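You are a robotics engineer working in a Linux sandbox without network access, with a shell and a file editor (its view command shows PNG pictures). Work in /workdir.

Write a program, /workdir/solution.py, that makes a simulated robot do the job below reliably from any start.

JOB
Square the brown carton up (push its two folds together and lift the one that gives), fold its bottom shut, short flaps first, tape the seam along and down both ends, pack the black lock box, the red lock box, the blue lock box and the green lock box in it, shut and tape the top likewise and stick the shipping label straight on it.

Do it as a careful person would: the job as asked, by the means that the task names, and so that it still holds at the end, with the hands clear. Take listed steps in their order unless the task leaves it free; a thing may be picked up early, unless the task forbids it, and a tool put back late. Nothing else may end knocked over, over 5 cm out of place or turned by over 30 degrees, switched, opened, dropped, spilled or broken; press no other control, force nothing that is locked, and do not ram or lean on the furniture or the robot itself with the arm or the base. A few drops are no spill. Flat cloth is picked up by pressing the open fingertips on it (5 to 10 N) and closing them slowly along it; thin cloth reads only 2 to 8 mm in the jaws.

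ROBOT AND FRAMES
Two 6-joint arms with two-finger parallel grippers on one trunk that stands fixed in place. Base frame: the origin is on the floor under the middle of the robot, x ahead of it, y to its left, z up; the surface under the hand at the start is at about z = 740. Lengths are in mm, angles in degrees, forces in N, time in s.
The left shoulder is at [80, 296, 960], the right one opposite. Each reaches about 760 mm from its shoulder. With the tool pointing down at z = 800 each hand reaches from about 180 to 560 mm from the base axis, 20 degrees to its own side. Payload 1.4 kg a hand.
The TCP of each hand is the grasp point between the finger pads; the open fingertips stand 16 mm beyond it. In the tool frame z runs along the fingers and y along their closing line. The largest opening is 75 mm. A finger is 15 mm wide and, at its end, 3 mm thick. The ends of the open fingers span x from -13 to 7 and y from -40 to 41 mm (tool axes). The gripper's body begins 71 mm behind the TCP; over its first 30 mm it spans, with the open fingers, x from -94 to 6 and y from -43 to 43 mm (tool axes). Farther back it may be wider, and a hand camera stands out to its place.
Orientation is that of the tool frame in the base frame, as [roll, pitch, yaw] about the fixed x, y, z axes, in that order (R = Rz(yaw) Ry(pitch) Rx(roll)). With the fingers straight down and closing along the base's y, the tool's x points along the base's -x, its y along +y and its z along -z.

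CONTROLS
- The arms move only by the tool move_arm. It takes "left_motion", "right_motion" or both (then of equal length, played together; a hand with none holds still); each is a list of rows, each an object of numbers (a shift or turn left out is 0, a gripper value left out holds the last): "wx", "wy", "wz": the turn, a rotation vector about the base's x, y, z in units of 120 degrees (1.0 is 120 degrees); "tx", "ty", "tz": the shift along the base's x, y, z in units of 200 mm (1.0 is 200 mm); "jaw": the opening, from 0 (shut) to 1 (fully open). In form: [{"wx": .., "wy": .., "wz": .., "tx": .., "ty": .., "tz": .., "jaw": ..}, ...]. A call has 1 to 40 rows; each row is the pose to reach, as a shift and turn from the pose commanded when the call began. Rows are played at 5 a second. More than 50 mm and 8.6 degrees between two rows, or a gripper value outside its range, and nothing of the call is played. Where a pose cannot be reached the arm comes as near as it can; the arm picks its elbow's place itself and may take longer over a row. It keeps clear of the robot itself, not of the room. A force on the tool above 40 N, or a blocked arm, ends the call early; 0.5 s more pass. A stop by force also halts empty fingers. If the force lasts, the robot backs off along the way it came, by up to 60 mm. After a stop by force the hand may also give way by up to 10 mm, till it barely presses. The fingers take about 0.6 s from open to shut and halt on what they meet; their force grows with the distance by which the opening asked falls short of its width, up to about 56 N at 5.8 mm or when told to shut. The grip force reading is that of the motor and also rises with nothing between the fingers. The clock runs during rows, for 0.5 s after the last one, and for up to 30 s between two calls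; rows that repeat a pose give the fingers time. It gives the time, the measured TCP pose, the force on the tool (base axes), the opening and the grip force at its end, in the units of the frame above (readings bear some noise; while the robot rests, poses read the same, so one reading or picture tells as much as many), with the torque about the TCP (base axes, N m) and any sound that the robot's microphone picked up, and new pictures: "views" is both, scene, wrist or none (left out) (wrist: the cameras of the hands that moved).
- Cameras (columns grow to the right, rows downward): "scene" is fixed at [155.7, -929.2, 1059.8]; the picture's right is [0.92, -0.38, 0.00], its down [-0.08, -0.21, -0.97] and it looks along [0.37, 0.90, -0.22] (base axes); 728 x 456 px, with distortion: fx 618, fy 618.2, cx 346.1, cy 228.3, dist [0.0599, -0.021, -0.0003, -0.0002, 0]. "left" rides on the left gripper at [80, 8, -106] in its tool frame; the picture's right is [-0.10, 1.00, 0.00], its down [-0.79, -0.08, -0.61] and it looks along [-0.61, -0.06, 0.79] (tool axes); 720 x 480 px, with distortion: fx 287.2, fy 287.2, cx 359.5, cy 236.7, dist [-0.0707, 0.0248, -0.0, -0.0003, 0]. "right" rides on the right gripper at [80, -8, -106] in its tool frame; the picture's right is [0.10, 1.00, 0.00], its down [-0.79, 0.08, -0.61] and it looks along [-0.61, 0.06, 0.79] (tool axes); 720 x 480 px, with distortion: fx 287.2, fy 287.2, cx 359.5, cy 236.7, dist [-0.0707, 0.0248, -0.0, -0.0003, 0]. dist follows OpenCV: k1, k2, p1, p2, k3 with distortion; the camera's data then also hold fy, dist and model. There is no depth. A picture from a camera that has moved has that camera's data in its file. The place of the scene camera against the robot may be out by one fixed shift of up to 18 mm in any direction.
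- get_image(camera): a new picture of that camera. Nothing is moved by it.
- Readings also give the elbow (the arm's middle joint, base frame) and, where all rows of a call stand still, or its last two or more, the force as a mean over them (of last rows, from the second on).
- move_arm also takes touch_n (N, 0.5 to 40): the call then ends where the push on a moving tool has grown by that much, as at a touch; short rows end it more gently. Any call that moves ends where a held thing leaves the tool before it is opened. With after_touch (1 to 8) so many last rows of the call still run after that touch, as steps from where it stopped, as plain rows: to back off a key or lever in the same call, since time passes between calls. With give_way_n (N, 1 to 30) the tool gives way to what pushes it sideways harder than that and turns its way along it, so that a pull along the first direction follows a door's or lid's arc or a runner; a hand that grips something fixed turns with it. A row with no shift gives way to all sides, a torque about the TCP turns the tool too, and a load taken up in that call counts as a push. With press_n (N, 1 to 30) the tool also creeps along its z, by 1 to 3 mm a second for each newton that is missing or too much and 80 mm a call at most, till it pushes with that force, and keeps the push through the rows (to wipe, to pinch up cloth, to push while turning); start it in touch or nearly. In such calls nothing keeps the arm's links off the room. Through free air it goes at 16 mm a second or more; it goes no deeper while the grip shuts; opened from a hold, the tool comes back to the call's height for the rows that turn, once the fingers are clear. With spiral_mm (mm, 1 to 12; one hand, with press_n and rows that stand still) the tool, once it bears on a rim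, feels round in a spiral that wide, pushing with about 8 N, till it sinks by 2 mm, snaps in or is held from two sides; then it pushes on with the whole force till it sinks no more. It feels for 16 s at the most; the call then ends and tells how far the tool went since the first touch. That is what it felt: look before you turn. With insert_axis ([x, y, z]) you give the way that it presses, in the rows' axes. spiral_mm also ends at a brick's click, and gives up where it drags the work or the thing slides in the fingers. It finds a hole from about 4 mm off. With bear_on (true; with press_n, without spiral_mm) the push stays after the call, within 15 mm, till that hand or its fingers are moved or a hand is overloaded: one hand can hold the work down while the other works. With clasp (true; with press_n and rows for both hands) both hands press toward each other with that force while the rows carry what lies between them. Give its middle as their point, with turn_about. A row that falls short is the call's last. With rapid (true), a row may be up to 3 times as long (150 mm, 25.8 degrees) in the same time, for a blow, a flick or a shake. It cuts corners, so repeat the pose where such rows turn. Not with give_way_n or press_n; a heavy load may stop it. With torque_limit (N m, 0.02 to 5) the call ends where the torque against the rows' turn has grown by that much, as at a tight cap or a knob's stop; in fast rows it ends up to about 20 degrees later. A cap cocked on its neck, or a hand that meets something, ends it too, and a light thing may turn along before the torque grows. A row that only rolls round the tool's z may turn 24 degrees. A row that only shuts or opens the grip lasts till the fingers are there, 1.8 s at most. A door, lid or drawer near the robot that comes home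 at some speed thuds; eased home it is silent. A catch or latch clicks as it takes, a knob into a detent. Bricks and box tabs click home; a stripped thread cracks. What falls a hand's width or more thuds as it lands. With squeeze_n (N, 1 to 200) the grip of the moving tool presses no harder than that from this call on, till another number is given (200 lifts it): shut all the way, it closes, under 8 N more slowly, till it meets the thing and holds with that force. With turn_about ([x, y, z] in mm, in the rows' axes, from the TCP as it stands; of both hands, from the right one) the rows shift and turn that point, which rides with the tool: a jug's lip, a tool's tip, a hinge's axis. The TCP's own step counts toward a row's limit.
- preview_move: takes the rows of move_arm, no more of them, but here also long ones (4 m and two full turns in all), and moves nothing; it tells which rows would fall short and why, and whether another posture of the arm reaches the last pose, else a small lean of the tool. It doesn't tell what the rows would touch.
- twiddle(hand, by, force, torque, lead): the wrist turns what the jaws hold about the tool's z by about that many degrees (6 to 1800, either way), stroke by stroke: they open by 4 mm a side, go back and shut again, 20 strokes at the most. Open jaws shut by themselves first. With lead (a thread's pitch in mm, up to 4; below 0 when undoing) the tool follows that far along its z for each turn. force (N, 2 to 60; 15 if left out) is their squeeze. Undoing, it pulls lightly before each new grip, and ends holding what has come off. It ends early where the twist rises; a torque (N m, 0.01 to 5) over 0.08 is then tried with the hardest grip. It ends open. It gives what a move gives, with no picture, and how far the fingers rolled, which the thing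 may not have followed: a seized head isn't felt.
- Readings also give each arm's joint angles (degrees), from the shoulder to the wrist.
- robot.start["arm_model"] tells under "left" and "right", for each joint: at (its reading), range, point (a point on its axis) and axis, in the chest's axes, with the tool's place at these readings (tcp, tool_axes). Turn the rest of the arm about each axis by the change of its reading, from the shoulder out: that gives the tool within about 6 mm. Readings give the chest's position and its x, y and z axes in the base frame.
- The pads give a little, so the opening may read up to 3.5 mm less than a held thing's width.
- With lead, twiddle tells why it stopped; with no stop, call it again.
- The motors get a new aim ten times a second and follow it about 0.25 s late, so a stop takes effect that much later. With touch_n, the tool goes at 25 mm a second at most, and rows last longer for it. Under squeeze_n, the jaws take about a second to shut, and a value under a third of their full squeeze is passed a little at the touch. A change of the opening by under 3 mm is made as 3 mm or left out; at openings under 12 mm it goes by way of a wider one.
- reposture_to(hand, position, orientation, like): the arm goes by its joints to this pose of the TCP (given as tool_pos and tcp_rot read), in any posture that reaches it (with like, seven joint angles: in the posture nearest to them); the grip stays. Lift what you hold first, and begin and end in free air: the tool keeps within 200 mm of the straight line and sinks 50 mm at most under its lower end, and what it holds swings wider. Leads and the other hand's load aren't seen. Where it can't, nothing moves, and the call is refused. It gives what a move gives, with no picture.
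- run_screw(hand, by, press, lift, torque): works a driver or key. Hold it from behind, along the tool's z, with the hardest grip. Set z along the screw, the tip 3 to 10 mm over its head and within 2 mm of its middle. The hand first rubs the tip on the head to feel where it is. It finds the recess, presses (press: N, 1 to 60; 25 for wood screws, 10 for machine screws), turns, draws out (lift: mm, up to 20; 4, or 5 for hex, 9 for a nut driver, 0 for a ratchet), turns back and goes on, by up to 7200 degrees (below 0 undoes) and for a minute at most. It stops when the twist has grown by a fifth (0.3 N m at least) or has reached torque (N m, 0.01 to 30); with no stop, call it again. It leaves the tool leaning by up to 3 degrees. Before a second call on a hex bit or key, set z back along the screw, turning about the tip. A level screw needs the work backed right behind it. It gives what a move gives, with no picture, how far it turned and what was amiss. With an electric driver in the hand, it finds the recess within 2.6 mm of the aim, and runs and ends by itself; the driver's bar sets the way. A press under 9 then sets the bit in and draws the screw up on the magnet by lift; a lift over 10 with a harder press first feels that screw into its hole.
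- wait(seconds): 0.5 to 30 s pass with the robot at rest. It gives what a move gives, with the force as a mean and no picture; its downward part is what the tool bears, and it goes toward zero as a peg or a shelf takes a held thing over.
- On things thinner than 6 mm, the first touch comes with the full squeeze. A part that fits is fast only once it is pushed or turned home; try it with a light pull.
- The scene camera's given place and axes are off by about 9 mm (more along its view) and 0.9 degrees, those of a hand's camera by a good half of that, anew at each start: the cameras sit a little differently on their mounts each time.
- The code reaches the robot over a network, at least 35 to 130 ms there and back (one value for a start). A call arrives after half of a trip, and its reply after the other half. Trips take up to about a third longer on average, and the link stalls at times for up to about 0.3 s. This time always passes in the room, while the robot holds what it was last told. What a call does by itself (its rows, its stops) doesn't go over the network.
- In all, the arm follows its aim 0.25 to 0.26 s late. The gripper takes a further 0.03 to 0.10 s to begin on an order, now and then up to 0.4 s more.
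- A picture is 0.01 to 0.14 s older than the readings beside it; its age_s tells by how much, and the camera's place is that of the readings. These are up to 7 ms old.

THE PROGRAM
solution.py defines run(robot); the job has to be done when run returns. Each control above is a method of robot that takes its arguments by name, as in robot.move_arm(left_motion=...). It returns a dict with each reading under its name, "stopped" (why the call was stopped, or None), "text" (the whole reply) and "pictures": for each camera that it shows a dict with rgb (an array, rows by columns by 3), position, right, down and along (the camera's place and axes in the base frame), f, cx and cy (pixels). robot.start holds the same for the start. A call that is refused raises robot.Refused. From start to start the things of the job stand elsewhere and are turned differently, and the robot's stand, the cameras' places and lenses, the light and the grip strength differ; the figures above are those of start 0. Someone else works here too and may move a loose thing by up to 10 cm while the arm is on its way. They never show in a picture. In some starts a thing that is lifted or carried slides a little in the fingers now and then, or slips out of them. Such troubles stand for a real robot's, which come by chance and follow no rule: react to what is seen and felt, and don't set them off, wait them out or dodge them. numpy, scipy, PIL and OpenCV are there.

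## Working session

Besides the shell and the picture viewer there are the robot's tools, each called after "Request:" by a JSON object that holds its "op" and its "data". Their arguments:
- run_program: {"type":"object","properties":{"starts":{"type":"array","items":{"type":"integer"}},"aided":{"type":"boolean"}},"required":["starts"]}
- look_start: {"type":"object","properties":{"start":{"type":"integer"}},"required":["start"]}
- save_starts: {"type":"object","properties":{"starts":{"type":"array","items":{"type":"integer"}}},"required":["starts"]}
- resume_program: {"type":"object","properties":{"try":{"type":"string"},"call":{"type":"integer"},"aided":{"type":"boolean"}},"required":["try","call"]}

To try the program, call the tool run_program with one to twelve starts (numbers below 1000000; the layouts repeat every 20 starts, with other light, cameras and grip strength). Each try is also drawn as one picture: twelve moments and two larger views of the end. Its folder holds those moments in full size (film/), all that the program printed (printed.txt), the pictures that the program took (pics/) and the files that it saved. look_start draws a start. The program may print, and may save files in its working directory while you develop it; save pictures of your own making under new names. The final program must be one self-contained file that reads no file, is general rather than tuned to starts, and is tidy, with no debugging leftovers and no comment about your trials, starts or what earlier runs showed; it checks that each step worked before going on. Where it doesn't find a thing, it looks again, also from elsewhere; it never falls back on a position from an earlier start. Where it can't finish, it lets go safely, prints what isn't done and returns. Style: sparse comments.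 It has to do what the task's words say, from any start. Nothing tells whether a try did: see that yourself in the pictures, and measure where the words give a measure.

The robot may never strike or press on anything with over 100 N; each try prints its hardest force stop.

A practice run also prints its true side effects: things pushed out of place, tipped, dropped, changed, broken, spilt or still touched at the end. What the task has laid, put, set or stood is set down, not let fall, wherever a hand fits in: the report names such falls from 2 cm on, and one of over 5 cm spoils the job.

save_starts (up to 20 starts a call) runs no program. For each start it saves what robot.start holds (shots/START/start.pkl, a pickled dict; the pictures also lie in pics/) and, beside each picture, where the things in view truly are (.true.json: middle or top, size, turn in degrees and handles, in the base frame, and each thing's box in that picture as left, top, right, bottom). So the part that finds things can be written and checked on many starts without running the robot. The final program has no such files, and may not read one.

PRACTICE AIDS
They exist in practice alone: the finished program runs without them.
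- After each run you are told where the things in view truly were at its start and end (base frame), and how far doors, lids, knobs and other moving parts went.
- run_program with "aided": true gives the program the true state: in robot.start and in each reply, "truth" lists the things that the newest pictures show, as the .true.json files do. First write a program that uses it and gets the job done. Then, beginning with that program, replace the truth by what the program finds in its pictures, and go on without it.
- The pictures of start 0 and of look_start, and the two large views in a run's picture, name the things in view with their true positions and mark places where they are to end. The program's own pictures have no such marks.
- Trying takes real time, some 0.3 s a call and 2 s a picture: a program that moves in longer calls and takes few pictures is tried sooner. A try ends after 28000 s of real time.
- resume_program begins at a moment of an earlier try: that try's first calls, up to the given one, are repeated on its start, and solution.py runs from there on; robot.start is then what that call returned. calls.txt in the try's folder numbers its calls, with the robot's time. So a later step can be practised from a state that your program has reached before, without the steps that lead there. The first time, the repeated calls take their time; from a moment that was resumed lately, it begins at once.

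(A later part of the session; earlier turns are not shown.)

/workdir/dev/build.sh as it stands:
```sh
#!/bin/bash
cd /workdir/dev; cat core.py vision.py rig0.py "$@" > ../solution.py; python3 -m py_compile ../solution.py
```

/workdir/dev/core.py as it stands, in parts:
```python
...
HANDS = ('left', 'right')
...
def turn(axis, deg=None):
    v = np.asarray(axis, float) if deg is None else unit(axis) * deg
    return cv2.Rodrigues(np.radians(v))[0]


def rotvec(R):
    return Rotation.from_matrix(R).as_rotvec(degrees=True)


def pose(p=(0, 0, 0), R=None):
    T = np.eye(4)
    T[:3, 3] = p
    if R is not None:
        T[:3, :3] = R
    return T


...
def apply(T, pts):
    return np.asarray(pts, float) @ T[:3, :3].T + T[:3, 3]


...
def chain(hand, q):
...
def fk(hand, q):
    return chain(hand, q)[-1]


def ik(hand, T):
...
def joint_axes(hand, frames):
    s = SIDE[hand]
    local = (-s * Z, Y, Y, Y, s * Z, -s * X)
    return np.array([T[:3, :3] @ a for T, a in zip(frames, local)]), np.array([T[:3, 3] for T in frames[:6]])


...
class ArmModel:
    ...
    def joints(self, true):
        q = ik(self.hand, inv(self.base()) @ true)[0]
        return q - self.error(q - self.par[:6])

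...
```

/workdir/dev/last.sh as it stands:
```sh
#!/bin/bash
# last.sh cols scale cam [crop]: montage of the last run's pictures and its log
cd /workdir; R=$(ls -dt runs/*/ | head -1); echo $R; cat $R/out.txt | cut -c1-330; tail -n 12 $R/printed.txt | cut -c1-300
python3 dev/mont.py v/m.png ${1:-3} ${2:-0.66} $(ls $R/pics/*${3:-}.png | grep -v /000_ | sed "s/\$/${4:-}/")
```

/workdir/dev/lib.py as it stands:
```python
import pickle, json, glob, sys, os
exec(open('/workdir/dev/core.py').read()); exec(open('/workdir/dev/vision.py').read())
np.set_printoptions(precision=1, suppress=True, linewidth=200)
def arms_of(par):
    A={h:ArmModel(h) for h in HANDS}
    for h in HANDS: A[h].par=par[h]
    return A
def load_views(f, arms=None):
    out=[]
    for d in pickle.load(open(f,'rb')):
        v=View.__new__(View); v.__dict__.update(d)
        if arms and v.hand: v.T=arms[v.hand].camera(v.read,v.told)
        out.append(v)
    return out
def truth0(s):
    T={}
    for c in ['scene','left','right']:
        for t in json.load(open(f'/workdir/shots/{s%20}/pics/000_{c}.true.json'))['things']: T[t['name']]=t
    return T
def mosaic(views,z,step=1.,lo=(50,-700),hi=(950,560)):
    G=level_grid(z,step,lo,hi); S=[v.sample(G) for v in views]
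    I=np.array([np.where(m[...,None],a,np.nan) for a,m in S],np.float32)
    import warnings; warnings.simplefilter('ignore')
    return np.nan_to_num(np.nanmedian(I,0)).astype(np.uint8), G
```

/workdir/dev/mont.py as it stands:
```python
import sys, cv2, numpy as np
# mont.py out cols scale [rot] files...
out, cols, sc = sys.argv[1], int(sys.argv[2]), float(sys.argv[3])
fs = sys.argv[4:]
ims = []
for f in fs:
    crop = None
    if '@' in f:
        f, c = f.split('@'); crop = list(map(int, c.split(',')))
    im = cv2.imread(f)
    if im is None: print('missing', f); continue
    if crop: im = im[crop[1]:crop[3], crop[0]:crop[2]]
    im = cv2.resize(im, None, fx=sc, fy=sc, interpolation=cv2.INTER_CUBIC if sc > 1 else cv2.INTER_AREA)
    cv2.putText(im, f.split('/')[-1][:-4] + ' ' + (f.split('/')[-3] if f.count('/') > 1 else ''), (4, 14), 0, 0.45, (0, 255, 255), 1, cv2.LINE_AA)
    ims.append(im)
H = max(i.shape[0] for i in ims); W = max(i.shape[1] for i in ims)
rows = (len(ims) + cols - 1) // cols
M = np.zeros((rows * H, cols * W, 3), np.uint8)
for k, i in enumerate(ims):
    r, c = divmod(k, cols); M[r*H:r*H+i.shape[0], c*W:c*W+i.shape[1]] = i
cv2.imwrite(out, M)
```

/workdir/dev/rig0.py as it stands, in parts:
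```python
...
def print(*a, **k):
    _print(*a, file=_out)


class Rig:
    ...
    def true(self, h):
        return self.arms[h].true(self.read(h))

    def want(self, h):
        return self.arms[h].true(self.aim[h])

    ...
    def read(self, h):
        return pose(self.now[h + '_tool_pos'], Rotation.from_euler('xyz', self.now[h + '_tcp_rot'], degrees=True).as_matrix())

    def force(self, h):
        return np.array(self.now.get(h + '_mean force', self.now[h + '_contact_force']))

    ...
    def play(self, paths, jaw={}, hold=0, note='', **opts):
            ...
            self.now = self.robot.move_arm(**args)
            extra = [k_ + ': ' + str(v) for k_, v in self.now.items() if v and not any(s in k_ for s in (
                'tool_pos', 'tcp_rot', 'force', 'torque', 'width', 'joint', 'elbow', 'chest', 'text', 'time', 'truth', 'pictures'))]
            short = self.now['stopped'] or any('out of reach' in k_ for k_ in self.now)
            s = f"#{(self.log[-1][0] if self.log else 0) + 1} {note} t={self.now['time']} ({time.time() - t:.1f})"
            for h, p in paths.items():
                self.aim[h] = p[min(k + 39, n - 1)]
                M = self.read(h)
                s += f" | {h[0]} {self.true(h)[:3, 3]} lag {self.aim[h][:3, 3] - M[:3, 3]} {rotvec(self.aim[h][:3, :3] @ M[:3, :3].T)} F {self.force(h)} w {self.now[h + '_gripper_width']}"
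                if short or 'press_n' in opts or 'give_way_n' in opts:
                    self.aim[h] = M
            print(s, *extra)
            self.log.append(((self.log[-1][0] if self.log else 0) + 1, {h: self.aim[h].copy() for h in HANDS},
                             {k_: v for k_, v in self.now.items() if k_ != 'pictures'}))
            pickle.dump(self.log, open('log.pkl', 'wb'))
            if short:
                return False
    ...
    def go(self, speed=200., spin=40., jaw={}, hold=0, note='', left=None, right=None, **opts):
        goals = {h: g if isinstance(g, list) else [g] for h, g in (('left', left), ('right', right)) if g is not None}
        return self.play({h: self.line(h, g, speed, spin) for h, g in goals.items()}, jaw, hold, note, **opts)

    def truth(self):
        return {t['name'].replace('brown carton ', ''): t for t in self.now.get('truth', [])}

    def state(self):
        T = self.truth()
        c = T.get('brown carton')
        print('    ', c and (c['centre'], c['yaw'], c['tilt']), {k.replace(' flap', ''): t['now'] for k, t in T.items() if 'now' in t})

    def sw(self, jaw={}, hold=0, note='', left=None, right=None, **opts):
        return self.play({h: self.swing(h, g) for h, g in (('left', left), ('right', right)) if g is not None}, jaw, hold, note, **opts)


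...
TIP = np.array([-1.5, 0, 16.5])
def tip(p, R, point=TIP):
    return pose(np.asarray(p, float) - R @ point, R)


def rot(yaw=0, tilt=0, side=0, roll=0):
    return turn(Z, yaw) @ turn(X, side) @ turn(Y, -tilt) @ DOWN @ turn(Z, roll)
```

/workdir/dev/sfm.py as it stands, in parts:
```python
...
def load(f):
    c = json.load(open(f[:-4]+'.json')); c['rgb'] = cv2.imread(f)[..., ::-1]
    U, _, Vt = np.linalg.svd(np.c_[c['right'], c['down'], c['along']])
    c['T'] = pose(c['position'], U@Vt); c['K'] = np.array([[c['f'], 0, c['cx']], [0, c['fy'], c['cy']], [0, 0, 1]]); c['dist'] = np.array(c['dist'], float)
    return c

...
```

View /workdir/v/m.png

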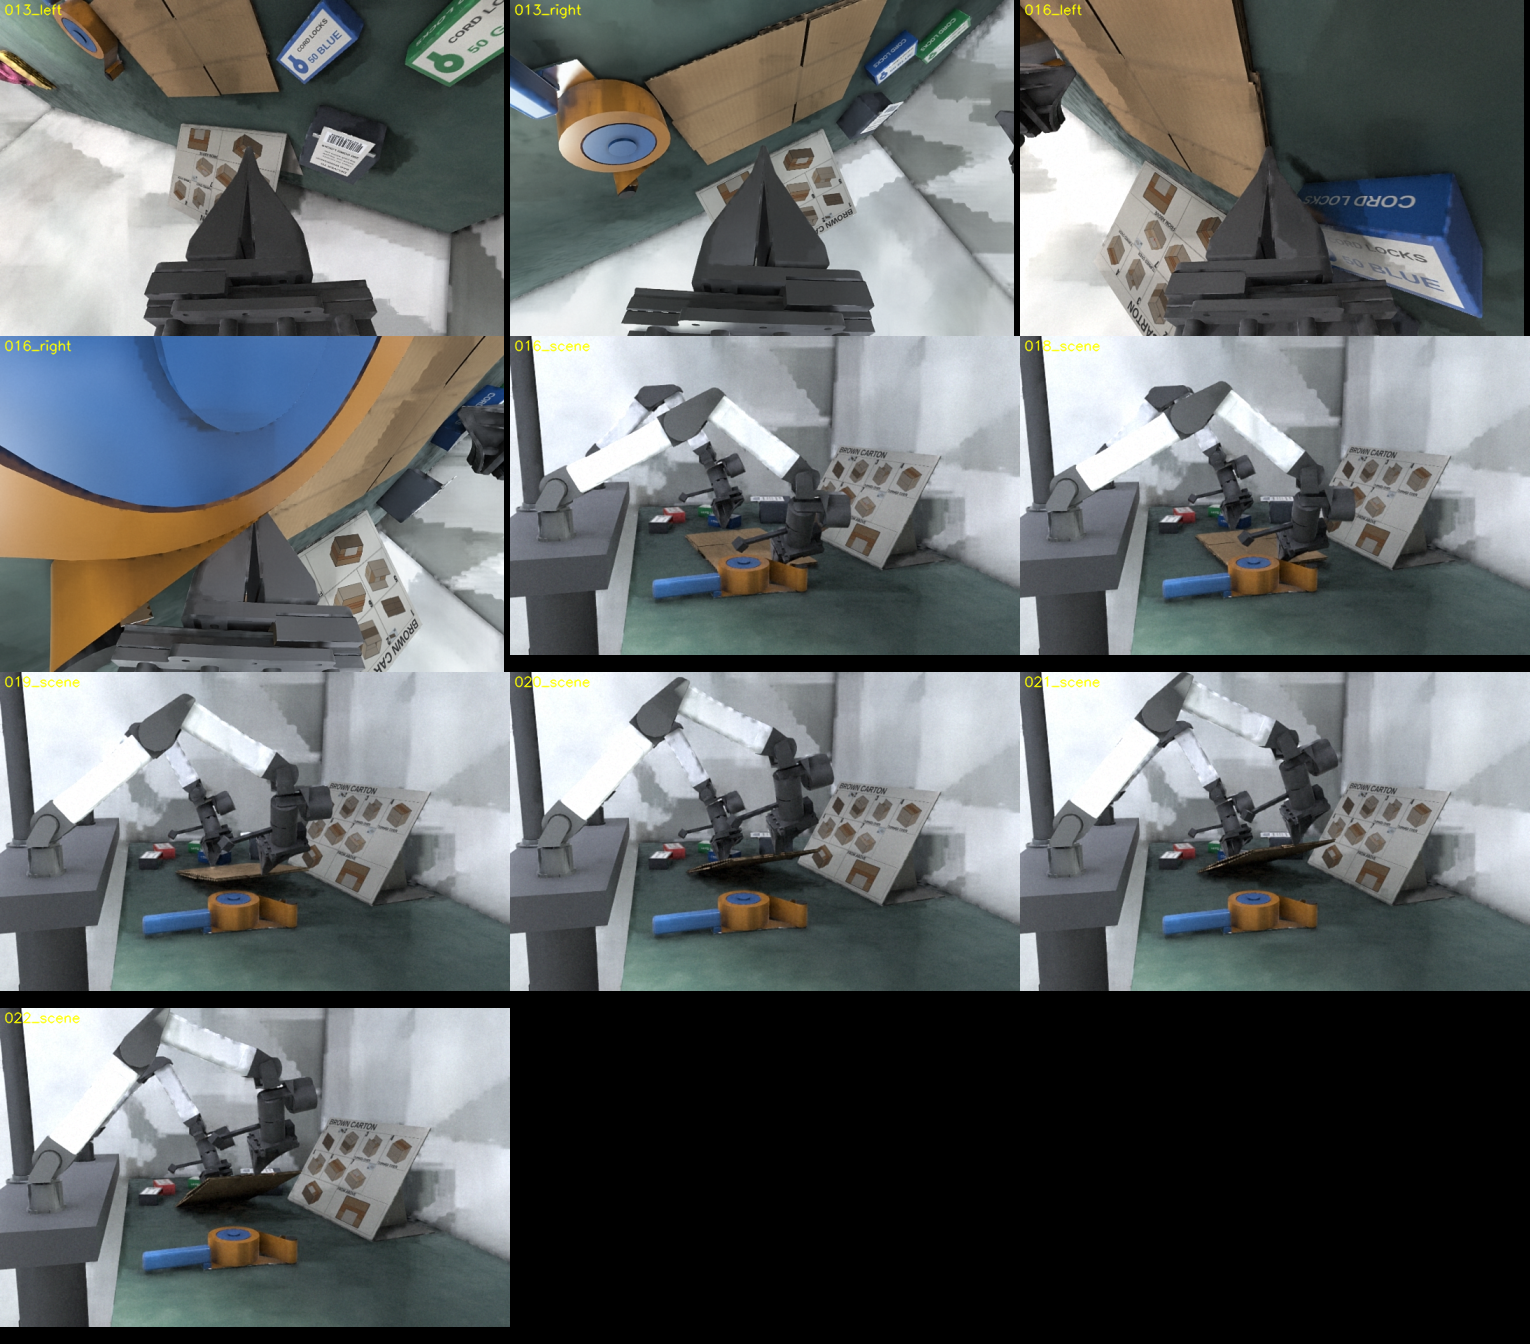

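```bash
cd /workdir; cat > dev/kp.py <<'EOF'
exec(open('/workdir/dev/lib.py').read())
np.set_printoptions(precision=2)
for run in sys.argv[1:]:
  L=pickle.load(open(f'runs/{run}/log.pkl','rb'))
  for h in HANDS:
    D=[];T=[]
    for n,aim,r in L:
        M=pose(r[h+'_tool_pos'],Rotation.from_euler('xyz',r[h+'_tcp_rot'],degrees=True).as_matrix())
        q=ik(h,M)[0]; C=chain(h,q); A,O=joint_axes(h,C)
        F=np.array(r.get(h+'_mean force',r[h+'_contact_force'])); tq=np.array(r[h+'_torque'])
        T.append((np.cross(A,M[:3,3]-O)@F)/1000+A@tq); D.append(q-ik(h,aim[h])[0])
    D=np.array(D);T=np.array(T)
    k=(D*T).sum(0)/(D*D).sum(0)
    print(run,h,'kp Nm/rad',k*57.3,'res',np.sqrt(((T-D*k)**2).mean(0)),'rms lag',np.sqrt((D[:9]**2).mean(0)), 'rms tau',np.sqrt((T[:9]**2).mean(0)))
    if len(sys.argv)==2: print(np.c_[D,T][9:])
EOF
python3 dev/kp.py 005_start1; python3 dev/kp.py 004_start0 004_start11
```

```text
005_start1 left kp Nm/rad [67.36 53.89 54.19  4.11  7.27  8.28] res [0.52 0.87 1.09 0.81 0.2  0.12] rms lag [0.39 0.55 0.53 0.72 0.55 0.37] rms tau [0.6  0.57 1.68 1.09 0.2  0.14]
[[-0.49 -0.39 -1.43  1.28 -0.48 -0.71 -0.19 -0.84 -0.32  0.06 -0.14 -0.  ]
 [-0.49 -0.59 -0.83  0.97 -0.62 -0.64 -0.06 -0.84 -0.12  0.15 -0.25  0.04]
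 [-0.43 -0.39 -0.17  0.95 -0.87 -0.64 -0.14 -0.35  0.44  0.39 -0.2  -0.  ]
 [-0.43 -0.43 -0.03  0.72 -0.79 -0.56 -0.11 -0.89  0.32  0.39 -0.36 -0.01]
 [-0.62 -0.44 -0.06  0.93 -0.77 -0.65 -0.4  -0.83  0.74  0.56 -0.21 -0.11]
 [-1.37 -0.65 -0.1   1.74 -0.7  -0.79 -1.9  -1.79 -0.12  0.24  0.2  -0.23]
 [-1.94 -0.84 -0.16  2.8  -0.6  -0.83 -2.62 -2.24 -0.12  0.35  0.24 -0.29]
 [-1.98 -1.02 -0.17  3.37 -0.24 -1.07 -2.61 -1.6   0.3   0.61  0.23 -0.16]
 [-1.97 -1.04 -0.13  3.26 -0.2  -1.08 -2.47 -1.73  0.21  0.57  0.15 -0.2 ]]
005_start1 right kp Nm/rad [82.44 20.69 83.11  9.4  11.03 10.83] res [0.63 1.25 1.14 1.22 0.24 0.09] rms lag [0.28 0.68 0.63 0.82 0.67 0.63] rms tau [0.51 0.54 1.53 1.   0.17 0.12]
[[ 0.16 -0.21  0.07 -0.47  0.58  0.57  2.2   1.55  3.45  2.71 -0.25  0.27]
 [-0.03 -0.89 -0.76  0.84  0.68  0.01 -0.05 -0.56  0.07  0.4  -0.05  0.03]
 [-0.75 -0.13 -1.11  1.86  0.72 -0.09 -1.7  -2.6  -2.67 -1.32  0.41 -0.11]
 [-1.04  1.34 -0.14 -1.08  0.85 -0.66 -1.64  0.28 -0.8  -0.97  0.57 -0.22]
 [-2.4   0.88 -1.19 -2.35  3.87 -1.99 -3.23 -0.58 -1.58 -1.31  0.96 -0.43]
 [-4.7  -0.3  -2.21 -3.76  9.76 -3.58 -7.42 -2.66 -3.82 -2.3   2.14 -0.68]
 [-6.48 -1.25 -3.24 -6.6  13.83 -4.72 -8.96 -3.   -3.42 -1.82  2.73 -0.84]
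 [-2.07 -0.73 -0.02 -3.79  7.   -1.14 -2.75 -0.51 -0.52 -0.31  1.08 -0.3 ]
 [-2.1  -0.79  0.04 -3.73  6.92 -1.07 -2.91 -0.71 -0.64 -0.31  1.03 -0.3 ]]
004_start0 left kp Nm/rad [-17.3  -15.31  99.96 -30.78   7.18   8.71] res [0.37 0.59 1.16 1.02 0.16 0.12] rms lag [0.2 0.8 0.6 0.7 0.6 0.4] rms tau [0.38 0.63 1.56 1.08 0.17 0.13]
004_start0 right kp Nm/rad [ 30.4  -42.86 106.79 -87.     1.82  11.27] res [0.39 0.3  0.91 0.3  0.12 0.08] rms lag [0.37 0.62 0.67 0.65 0.62 0.61] rms tau [0.43 0.55 1.55 1.03 0.12 0.14]
004_start11 left kp Nm/rad [  3.48 -18.38 117.25 -59.18   4.69   8.07] res [0.38 0.62 0.93 0.82 0.16 0.09] rms lag [0.31 0.64 0.64 0.61 0.72 0.62] rms tau [0.38 0.65 1.6  1.03 0.17 0.13]
004_start11 right kp Nm/rad [ 28.94 -25.05  99.45 -78.85   3.48   9.39] res [0.43 0.53 0.57 0.31 0.18 0.11] rms lag [0.28 0.85 0.91 0.78 0.55 0.41] rms tau [0.45 0.65 1.68 1.12 0.19 0.13]
```

```bash
cd /workdir; cat > dev/fr.py <<'EOF'
exec(open('/workdir/dev/lib.py').read())
np.set_printoptions(precision=2)
for run in sys.argv[1:]:
  L=pickle.load(open(f'runs/{run}/log.pkl','rb'))
  for h in HANDS:
    D=[];S=[]
    for k,(n,aim,r) in enumerate(L):
        if k==0: continue
        M=pose(r[h+'_tool_pos'],Rotation.from_euler('xyz',r[h+'_tcp_rot'],degrees=True).as_matrix())
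        S.append(ik(h,aim[h])[0]-ik(h,L[k-1][1][h])[0]); D.append(ik(h,aim[h])[0]-ik(h,M)[0])
    D=np.array(D);S=np.array(S)
    if abs(S).sum()<100: continue
    out=[]
    for j in range(6):
        m=abs(S[:,j])>3
        x=np.linalg.lstsq(np.c_[np.sign(S[m,j]),np.ones(m.sum())],D[m,j],rcond=None)[0]
        out.append(np.r_[x,np.std(D[m,j]-x[0]*np.sign(S[m,j]))])
    print(run,h,*out)
EOF
python3 dev/fr.py 003_start1 004_start1 004_start0 004_start11
python3 - <<'EOF'
s=open('/workdir/dev/rig0.py').read()
s+='''

KP = np.array([80., 80, 80, 10, 10, 10])


def pushed(g, h, T, F, point=TIP, torque=(0, 0, 0)):
    q = g.arms[h].joints(T)
    A, O = joint_axes(h, chain(h, q))
    tau = np.cross(A, apply(T, point) - O) @ F / 1000 + A @ torque
    return g.arms[h].true(fk(h, q + tau * (np.degrees(1 / KP) + g.arms[h].par[12:18])))


def felt(g, h, point=TIP):
    q = ik(h, g.read(h))[0]
    A, O = joint_axes(h, chain(h, q))
    J = np.cross(A, apply(g.read(h), point) - O) / 1000
    w = 1 / np.array([.5, .9, .8, .14, .12, .11])
    return np.linalg.lstsq(J * w[:, None], KP * np.radians(ik(h, g.aim[h])[0] - q) * w, rcond=None)[0]
'''
s=s.replace("F {self.force(h)} w","F {-felt(self, h)} w").replace("{self.true(h)[:3, 3]} lag {self.aim[h][:3, 3] - M[:3, 3]} {rotvec(self.aim[h][:3, :3] @ M[:3, :3].T)}","{apply(self.true(h), TIP)} lag {self.aim[h][:3, 3] - M[:3, 3]}")
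open('/workdir/dev/rig0.py','w').write(s)
EOF
cat > dev/e1.py <<'EOF'


def run(robot):
    g = Rig(robot, '004_start1', 'cal1')
    C = pose([470, -23, 740], turn(Z, 8))   # x: toward the top flaps, y: toward fold A
    P = lambda x, y, z: apply(C, [x, y, z])
    u = C[:3, 1]
    RL, RR = rot(8, 10, -28), rot(8, 10, 12)
    g.sw(left=tip(P(0, 118, 70), RL), right=tip(P(0, -275, 70), RR), jaw={'left': 0, 'right': 0})
    g.go(left=tip(P(0, 117, -5), RL), right=tip(P(0, -270, -5), RR), speed=80, hold=1); g.state()
    A, B = tip(P(0, 113, -3), RL), tip(P(0, -263, 0), RR)
    g.go(left=pushed(g, 'left', A, -6 * u), right=pushed(g, 'right', B, 6 * u), speed=30, hold=1); g.state()
    B = tip(P(0, -263, 22), RR)
    for F in (10, 15, 20, 24, 28, 32, 36):
        g.go(left=pushed(g, 'left', A, -F * u), right=pushed(g, 'right', B, F * u), speed=30, spin=10, hold=4); g.state()
        if g.truth()['left wall']['now'] > 15 or g.now['stopped']:
            break
    g.go(right=g.want('right'), hold=1, views='both'); g.state()
EOF
dev/build.sh e1.py
```

```text
003_start1 left [ 0.3  -0.01  0.43] [ 0.79 -0.09  0.34] [ 0.46 -0.07  0.43] [ 0.64 -0.06  0.47] [0.28 0.19 1.14] [0.26 0.15 0.37]
004_start1 left [0.29 0.18 0.24] [ 0.52 -0.1   0.27] [0.46 0.16 0.2 ] [ 0.54 -0.18  0.3 ] [0.49 0.05 0.17] [0.24 0.15 0.2 ]
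004_start1 right [ 0.17 -0.19  0.16] [0.73 0.19 0.34] [ 0.67 -0.28  0.14] [0.83 0.1  0.16] [ 0.65 -0.13  0.12] [ 0.6  -0.16  0.22]
004_start0 left [ 0.15 -0.06  0.12] [ 0.75 -0.22  0.35] [0.57 0.06 0.36] [ 0.59 -0.06  0.29] [ 0.6  -0.03  0.17] [0.37 0.07 0.15]
004_start0 right [ 0.33 -0.04  0.15] [0.68 0.26 0.21] [ 0.66 -0.32  0.24] [0.68 0.26 0.14] [0.54 0.02 0.27] [0.5  0.05 0.26]
004_start11 left [ 0.22 -0.15  0.21] [0.57 0.04 0.33] [ 0.47 -0.32  0.19] [0.61 0.19 0.28] [ 0.72 -0.02  0.15] [ 0.61 -0.04  0.2 ]
004_start11 right [ 0.26 -0.03  0.13] [0.83 0.17 0.26] [ 0.87 -0.22  0.24] [0.75 0.11 0.3 ] [ 0.5  -0.02  0.2 ] [ 0.37 -0.07  0.2 ]
```

Request:
{"op": "resume_program", "data": {"try": "004_start1", "call": 9, "aided": true}}

```text
start 1: the program ran to its end; ended at 47 s after 11 calls; force stops 0; side effects: none; picture: runs/006_start1/film.png
truly, at the start (base frame, mm): brown carton middle [470.0, -23.0, 742.0], turned -82.0 degrees; black lock box middle [268.0, 166.0, 758.0], turned -104.0 degrees; brown carton inside top [430.0, -29.0, 818.0], turned -82.0 degrees; red lock box middle [314.0, 290.0, 758.0], turned 99.0 degrees; blue lock box middle [472.0, 174.0, 758.0], turned 136.0 degrees; green lock box middle [455.0, 325.0, 758.0], turned 154.0 degrees; shipping label middle [630.0, 228.0, 815.0], turned -102.0 degrees; brown carton left bottom flap middle [385.0, 0.0, 748.0], turned to 0.0 degrees (shut 90.0, open 0.0); brown carton front bottom flap middle [387.0, -35.0, 742.0], turned to 0.0 degrees (shut 90.0, open 0.0); brown carton left wall middle [465.0, 12.0, 748.0], turned to 2.0 degrees (shut 90.0, open 0.0); brown carton back bottom flap middle [409.0, -183.0, 751.0], turned to 0.0 degrees (shut 90.0, open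 0.0); brown carton back wall middle [492.0, -171.0, 751.0], turned to 178.0 degrees (shut 90.0, open 0.0); brown carton left top flap middle [544.0, 23.0, 748.0], turned to 0.0 degrees (shut 90.0, open 0.0); brown carton front top flap middle [553.0, -11.0, 742.0], turned to 0.0 degrees (shut 90.0, open 0.0); brown carton back top flap middle [574.0, -159.0, 751.0], turned to 0.0 degrees (shut 90.0, open 0.0); blue tape gun middle [391.0, -359.0, 769.0], turned 5.0 degrees
truly, at the end (base frame, mm): brown carton middle [467.0, 24.0, 742.0], turned -86.0 degrees; black lock box middle [268.0, 166.0, 758.0], turned -104.0 degrees; brown carton inside top [428.0, 21.0, 818.0], turned -86.0 degrees; red lock box middle [314.0, 290.0, 758.0], turned 99.0 degrees; blue lock box middle [472.0, 188.0, 758.0], turned 140.0 degrees; green lock box middle [455.0, 325.0, 758.0], turned 154.0 degrees; shipping label middle [630.0, 228.0, 815.0], turned -102.0 degrees; brown carton back bottom flap middle [394.0, -132.0, 751.0], turned to 0.0 degrees (shut 90.0, open 0.0); brown carton back wall middle [478.0, -126.0, 751.0], turned to 178.0 degrees (shut 90.0, open 0.0); brown carton right bottom flap middle [401.0, -166.0, 744.0], turned to -0.0 degrees (shut 90.0, open 0.0); brown carton front bottom flap middle [383.0, 18.0, 742.0], turned to 0.0 degrees (shut 90.0, open 0.0); brown carton back top flap middle [562.0, -119.0, 751.0], turned to 0.0 degrees (shut 90.0, open 0.0); brown carton right top flap middle [560.0, -155.0, 744.0], turned to -0.0 degrees (shut 90.0, open 0.0); brown carton left wall middle [464.0, 59.0, 748.0], turned to 2.0 degrees (shut 90.0, open 0.0); brown carton left bottom flap middle [385.0, 53.0, 748.0], turned to 0.0 degrees (shut 90.0, open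 0.0); brown carton front top flap middle [551.0, 30.0, 742.0], turned to 0.0 degrees (shut 90.0, open 0.0)
truly, parts that move: brown carton left bottom flap turns from 90 (shut) to 0 (open) degrees: 0 at the start, 0 to 0 on the way, 0 at the end; brown carton front bottom flap turns from 90 (shut) to 0 (open) degrees: 0 at the start, 0 to 0 on the way, 0 at the end; brown carton left wall turns from 90 (shut) to 0 (open) degrees: 2 at the start, 2 to 2 on the way, 2 at the end; brown carton back bottom flap turns from 90 (shut) to 0 (open) degrees: 0 at the start, 0 to 0 on the way, 0 at the end; brown carton back wall turns from 90 (shut) to 0 (open) degrees: 178 at the start, 178 to 178 on the way, 178 at the end; brown carton left top flap turns from 90 (shut) to 0 (open) degrees: 0 at the start, 0 to 0 on the way, 0 at the end; brown carton front top flap turns from 90 (shut) to 0 (open) degrees: 0 at the start, 0 to 0 on the way, 0 at the end; brown carton back top flap turns from 90 (shut) to 0 (open) degrees: 0 at the start, 0 to 0 on the way, 0 at the end
```

```bash
cd /workdir; dev/last.sh 3 0.7
```

```text
runs/006_start1/
resumed 9 23.9 23.9 1
#10  t=25.5 (1.6) | l [459.1  94.7 818.4] lag [-5.6 -1.  -8.3] F [-1.1  2.2  4. ] w 0.0 | r [ 508.8 -292.4  816.1] lag [-0.4 -2.9 -6. ] F [-0.   0.3  1.6] w 0.0
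#11  t=27.4 (1.8) | l [458.1  92.7 742.8] lag [-4.4  0.  -7.7] F [-0.9  1.8  3.5] w 0.0 | r [ 511.5 -288.5  745.6] lag [ -3.8  -1.7 -10.5] F [-0.7 -0.2  4.2] w 0.0
     ([470.0, -23.0, 742.0], -82.0, 0) {'left wall': 2.0, 'right bottom': -0.0, 'left top': 0.0, 'right top': -0.0, 'left bottom': 0.0, 'back wall': 178.0, 'back bottom': 0.0, 'back top': 0.0}
#12  t=29.8 (5.5) | l [458.1  62.8 753. ] lag [ 2.6 -5.   2.9] F [-0.2  1.1 -0.4] w 0.0 | r [ 498.3 -251.4  742.2] lag [-3.1  4.5  1.5] F [ 0.5 -0.8 -1. ] w 0.0
     ([468.0, 8.0, 742.0], -83.0, 0) {'left wall': 2.0, 'left bottom': 0.0, 'left top': 0.0, 'front bottom': 0.0, 'right bottom': -0.0, 'back wall': 178.0, 'front top': 0.0, 'right top': -0.0}
#13  t=32.4 (4.4) | l [461.5  40.5 768. ] lag [ 1.7 -3.3  2.2] F [-0.2  0.8  0.1] w 0.0 | r [ 484.3 -225.9  760.3] lag [2.4 2.9 9.8] F [ 0.2  0.3 -2.8] w 0.0
     ([467.0, 24.0, 742.0], -86.0, 0) {'left wall': 2.0, 'left bottom': 0.0, 'front bottom': 0.0, 'left top': 0.0, 'front top': 0.0, 'right bottom': -0.0, 'back wall': 178.0, 'right top': -0.0, 'back bottom': 0.0}
#14  t=34.8 (2.2) | l [460.4  16.3 783.8] lag [ 3.3 -3.4  5.4] F [-0.3  0.5 -0.4] w 0.0 | r [ 475.5 -197.3  770.9] lag [-0.   2.7  6.5] F [ 0.  -0.1 -1.2] w 0.0
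     ([467.0, 24.0, 742.0], -86.0, 0) {'left wall': 2.0, 'back wall': 178.0, 'left bottom': 0.0, 'front bottom': 0.0, 'right bottom': -0.0, 'left top': 0.0, 'right top': -0.0, 'front top': 0.0, 'back bottom': 0.0}
#15  t=37.2 (2.7) | l [457.9  -4.2 799.3] lag [ 3.7 -5.6  9.9] F [-0.3  1.  -0.7] w 0.0 | r [ 466.9 -171.7  780.7] lag [-3.3  3.9  5.9] F [ 0.4 -0.5 -1. ] w 0.0
     ([467.0, 24.0, 742.0], -86.0, 0) {'back wall': 178.0, 'left wall': 2.0, 'right bottom': -0.0, 'back bottom': 0.0, 'front bottom': 0.0, 'left bottom': 0.0, 'right top': -0.0, 'front top': 0.0, 'back top': 0.0}
#16  t=39.4 (1.9) | l [456.6 -20.3 814.8] lag [ 1.4 -6.6 11. ] F [-0.4  1.7 -0.5] w 0.0 | r [ 457.1 -150.9  790.3] lag [-3.3  3.6  5. ] F [ 0.4 -0.6 -0.6] w 0.0
     ([467.0, 24.0, 742.0], -86.0, 0) {'back wall': 178.0, 'right bottom': -0.0, 'back bottom': 0.0, 'left wall': 2.0, 'front bottom': 0.0, 'left bottom': 0.0, 'right top': -0.0, 'back top': 0.0, 'front top': 0.0}
#17  t=41.5 (2.1) | l [449.7 -38.4 829.7] lag [ 3.1 -4.3 13. ] F [-0.4  0.7 -1.1] w 0.0 | r [ 448.3 -130.8  801.2] lag [-4.4  2.8  3.9] F [ 0.6 -0.6 -0.4] w 0.0
     ([467.0, 24.0, 742.0], -86.0, 0) {'back wall': 178.0, 'back bottom': 0.0, 'right bottom': -0.0, 'front bottom': 0.0, 'left wall': 2.0, 'back top': 0.0, 'right top': -0.0, 'left bottom': 0.0, 'front top': 0.0}
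#18  t=43.7 (2.4) | l [444.  -52.3 846. ] lag [ 2.1 -5.  13.9] F [-0.3  1.1 -0.8] w 0.0 | r [ 437.8 -113.4  811.8] lag [-3.7  3.4  4. ] F [ 0.5 -0.8 -0.3] w 0.0
     ([467.0, 24.0, 742.0], -86.0, 0) {'back wall': 178.0, 'back bottom': 0.0, 'right bottom': -0.0, 'front bottom': 0.0, 'back top': 0.0, 'left wall': 2.0, 'right top': -0.0, 'left bottom': 0.0, 'front top': 0.0}
#19  t=46.0 (2.1) | l [437.2 -66.4 863.6] lag [ 0.7 -3.9 13.4] F [ 0.1  0.5 -1.3] w 0.0 | r [427.8 -96.3 823.4] lag [-3.4  3.2  4.1] F [ 0.6 -0.8 -0.5] w 0.0
     ([467.0, 24.0, 742.0], -86.0, 0) {'back bottom': 0.0, 'back wall': 178.0, 'right bottom': -0.0, 'front bottom': 0.0, 'back top': 0.0, 'right top': -0.0, 'left wall': 2.0, 'left bottom': 0.0, 'front top': 0.0}
#20  t=46.9 (2.2) | r [427.7 -96.3 823.4] lag [-3.3  3.2  4.1] F [ 0.6 -0.8 -0.5] w 0.0
     ([467.0, 24.0, 742.0], -86.0, 0) {'back bottom': 0.0, 'back wall': 178.0, 'right bottom': -0.0, 'front bottom': 0.0, 'back top': 0.0, 'right top': -0.0, 'left wall': 2.0, 'left bottom': 0.0, 'front top': 0.0}
```

```bash
cd /workdir; ls; ls dev runs; wc -l dev/*.py; cat dev/core.py
```

```text
__pycache__
dev
pics
runs
shots
solution.py
start0
v
dev:
build.sh
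cal0.pkl
cal1.pkl
cal11.pkl
camerr.py
chk.py
chk2.py
core.py
e1.py
e_cal.py
fit1.py
fr.py
kin0.py
kp.py
last.sh
lib.py
mont.py
pick_cal.py
rig0.py
sfm.py
t_ik.py
vision.py

runs:
002_start0
003_start1
004_start0
004_start1
004_start11
005_start1
006_start1
   30 dev/camerr.py
   11 dev/chk.py
   17 dev/chk2.py
  166 dev/core.py
   18 dev/e1.py
   26 dev/e_cal.py
   55 dev/fit1.py
   18 dev/fr.py
   19 dev/kin0.py
   15 dev/kp.py
   24 dev/lib.py
   21 dev/mont.py
   11 dev/pick_cal.py
  170 dev/rig0.py
   84 dev/sfm.py
   23 dev/t_ik.py
  193 dev/vision.py
  901 total
import numpy as np
import cv2
from scipy.spatial.transform import Rotation
from scipy.optimize import least_squares

HANDS = ('left', 'right')
X, Y, Z = np.eye(3)


def unit(v):
    v = np.asarray(v, float)
    return v / np.linalg.norm(v)


def turn(axis, deg=None):
    v = np.asarray(axis, float) if deg is None else unit(axis) * deg
    return cv2.Rodrigues(np.radians(v))[0]


def rotvec(R):
    return Rotation.from_matrix(R).as_rotvec(degrees=True)


def pose(p=(0, 0, 0), R=None):
    T = np.eye(4)
    T[:3, 3] = p
    if R is not None:
        T[:3, :3] = R
    return T


def inv(T):
    return pose(-T[:3, :3].T @ T[:3, 3], T[:3, :3].T)


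def apply(T, pts):
    return np.asarray(pts, float) @ T[:3, :3].T + T[:3, 3]


def shifted(T, d):
    return pose(T[:3, 3] + d, T[:3, :3])


def blend(A, B, a):
    return pose(A[:3, 3] * (1 - a) + B[:3, 3] * a, turn(a * rotvec(B[:3, :3] @ A[:3, :3].T)) @ A[:3, :3])


def apart(A, B):
    return np.linalg.norm(A[:3, 3] - B[:3, 3]), np.linalg.norm(rotvec(B[:3, :3] @ A[:3, :3].T))


def axes(z, x=None, y=None):
    z = unit(z)
    if x is not None:
        y = np.cross(z, x)
    x = unit(np.cross(y, z))
    return np.c_[x, np.cross(z, x), z]


def heading(deg):
    return np.array([np.cos(np.radians(deg)), np.sin(np.radians(deg)), 0.])


def wrap(deg, period=360.):
    return (deg + period / 2) % period - period / 2


DOWN = axes(-Z, x=-X)
LOW = np.array([-148., -88, 2, -88, 2, -118])
HIGH = np.array([173., 118, 175, 88, 178, 118])
SIDE = {'left': 1., 'right': -1.}
WRIST_TO_TCP = np.array([44., 0., 166.3])


def chain(hand, q):
    s = SIDE[hand]
    T = pose([60, 300 * s, 960], turn(Z, -s * q[0]))
    out = [T]
    for p, axis, a in (([20, 0, 0], Y, q[1]), ([0, 0, 264], Y, q[2] - 90), ([245, 0, 60], Y, q[3]),
                       ([74, 0, 0], Z, s * (q[4] - 90)), ([0, 0, 0], X, -s * q[5])):
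        T = T @ pose(p, turn(axis * a))
        out.append(T)
    out.append(T @ pose(R=turn(Y, 90)) @ pose(WRIST_TO_TCP))
    return out


def fk(hand, q):
    return chain(hand, q)[-1]


def ik(hand, T):
    s = SIDE[hand]
    R = T[:3, :3]
    w = T[:3, 3] - R @ WRIST_TO_TCP - [60, 300 * s, 960]
    yaw = np.arctan2(w[1], w[0])
    c, n = np.cos(yaw), np.sin(yaw)
    L = np.array([[c, n, 0], [-n, c, 0], [0, 0, 1]]) @ R
    side = np.arcsin(np.clip(L[1, 2], -1, 1))
    pitch = np.arctan2(-L[2, 2], L[0, 2])
    roll = np.arctan2(L[1, 0], L[1, 1])
    r = np.hypot(w[0], w[1]) - 20 - 74 * np.cos(pitch)
    z = w[2] + 74 * np.sin(pitch)
    d, fore = np.hypot(r, z), np.hypot(245, 60)
    spare = 264 + fore - d
    d = np.clip(d, 20, 264 + fore)
    q1 = np.arctan2(r, z) - np.arccos(np.clip((264 ** 2 + d * d - fore ** 2) / (528 * d), -1, 1))
    bend = np.arccos(np.clip((d * d - 264 ** 2 - fore ** 2) / (528 * fore), -1, 1))
    q2 = bend + np.arctan2(60, 245)
    q = np.degrees([-s * yaw, q1, q2, pitch - q1 - q2 + np.pi / 2, np.pi / 2 + s * side, -s * roll])
    q[3] = wrap(q[3])
    return q, min((q - LOW).min(), (HIGH - q).min(), spare / 2)


LINK_MASSES = ((1, [0, 0, 132], 1.47), (2, [122, 0, 50], .98), (3, [50, 0, 20], .47), (4, [20, 0, 0], .4),
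               (5, [90, 0, 0], .5), (6, [80, 0, -106], .08))


def joint_axes(hand, frames):
    s = SIDE[hand]
    local = (-s * Z, Y, Y, Y, s * Z, -s * X)
    return np.array([T[:3, :3] @ a for T, a in zip(frames, local)]), np.array([T[:3, 3] for T in frames[:6]])


def weight_torques(hand, q, load=None):
    frames = chain(hand, q)
    A, O = joint_axes(hand, frames)
    tau = np.zeros(6)
    for link, centre, mass in LINK_MASSES + ((load,) if load else ()):
        r = apply(frames[link], centre) - O
        tau[:link + 1] += (9.81e-3 * mass * (A[:, 1] * r[:, 0] - A[:, 0] * r[:, 1]))[:link + 1]
    return tau


class ArmModel:
    """Maps motor readings to true poses: joint offsets (6), camera mount (6), joint give per N m (6), base (6)."""
    MEAN = np.array([0.] * 12 + [0, .05, .05, .5, .9, 1.] + [0, -.9, 0, 0, 0, 0])
    SPREAD = np.array([3, 2, 2, 4, 3, 6] + [.5] * 3 + [3.5] * 3 + [1e-3, .04, .08, .3, .4, .3] + [.5, .5, 1e-3] + [30.] * 3)

    def __init__(self, hand):
        self.hand = hand
        self.par = self.MEAN.copy()
        self.load = None

    def base(self):
        foot = pose([60, 300 * SIDE[self.hand], 960])
        return foot @ pose(self.par[21:], turn(self.par[18:21])) @ inv(foot)

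    def error(self, q):
        return self.par[:6] + self.par[12:18] * weight_torques(self.hand, q, self.load)

    def true(self, read):
        q = ik(self.hand, read)[0]
        return self.base() @ fk(self.hand, q + self.error(q))

    def joints(self, true):
        q = ik(self.hand, inv(self.base()) @ true)[0]
        return q - self.error(q - self.par[:6])

    def room(self, true):
        q, spare = ik(self.hand, inv(self.base()) @ true)
        q = q - self.par[:6]
        return min((q - LOW).min(), (HIGH - q).min(), spare if spare < 0 else 99, q[2] - 22)

    def camera(self, read, told):
        mount = inv(read) @ told
        return self.true(read) @ mount @ pose(self.par[9:12], turn(self.par[6:9]))
```

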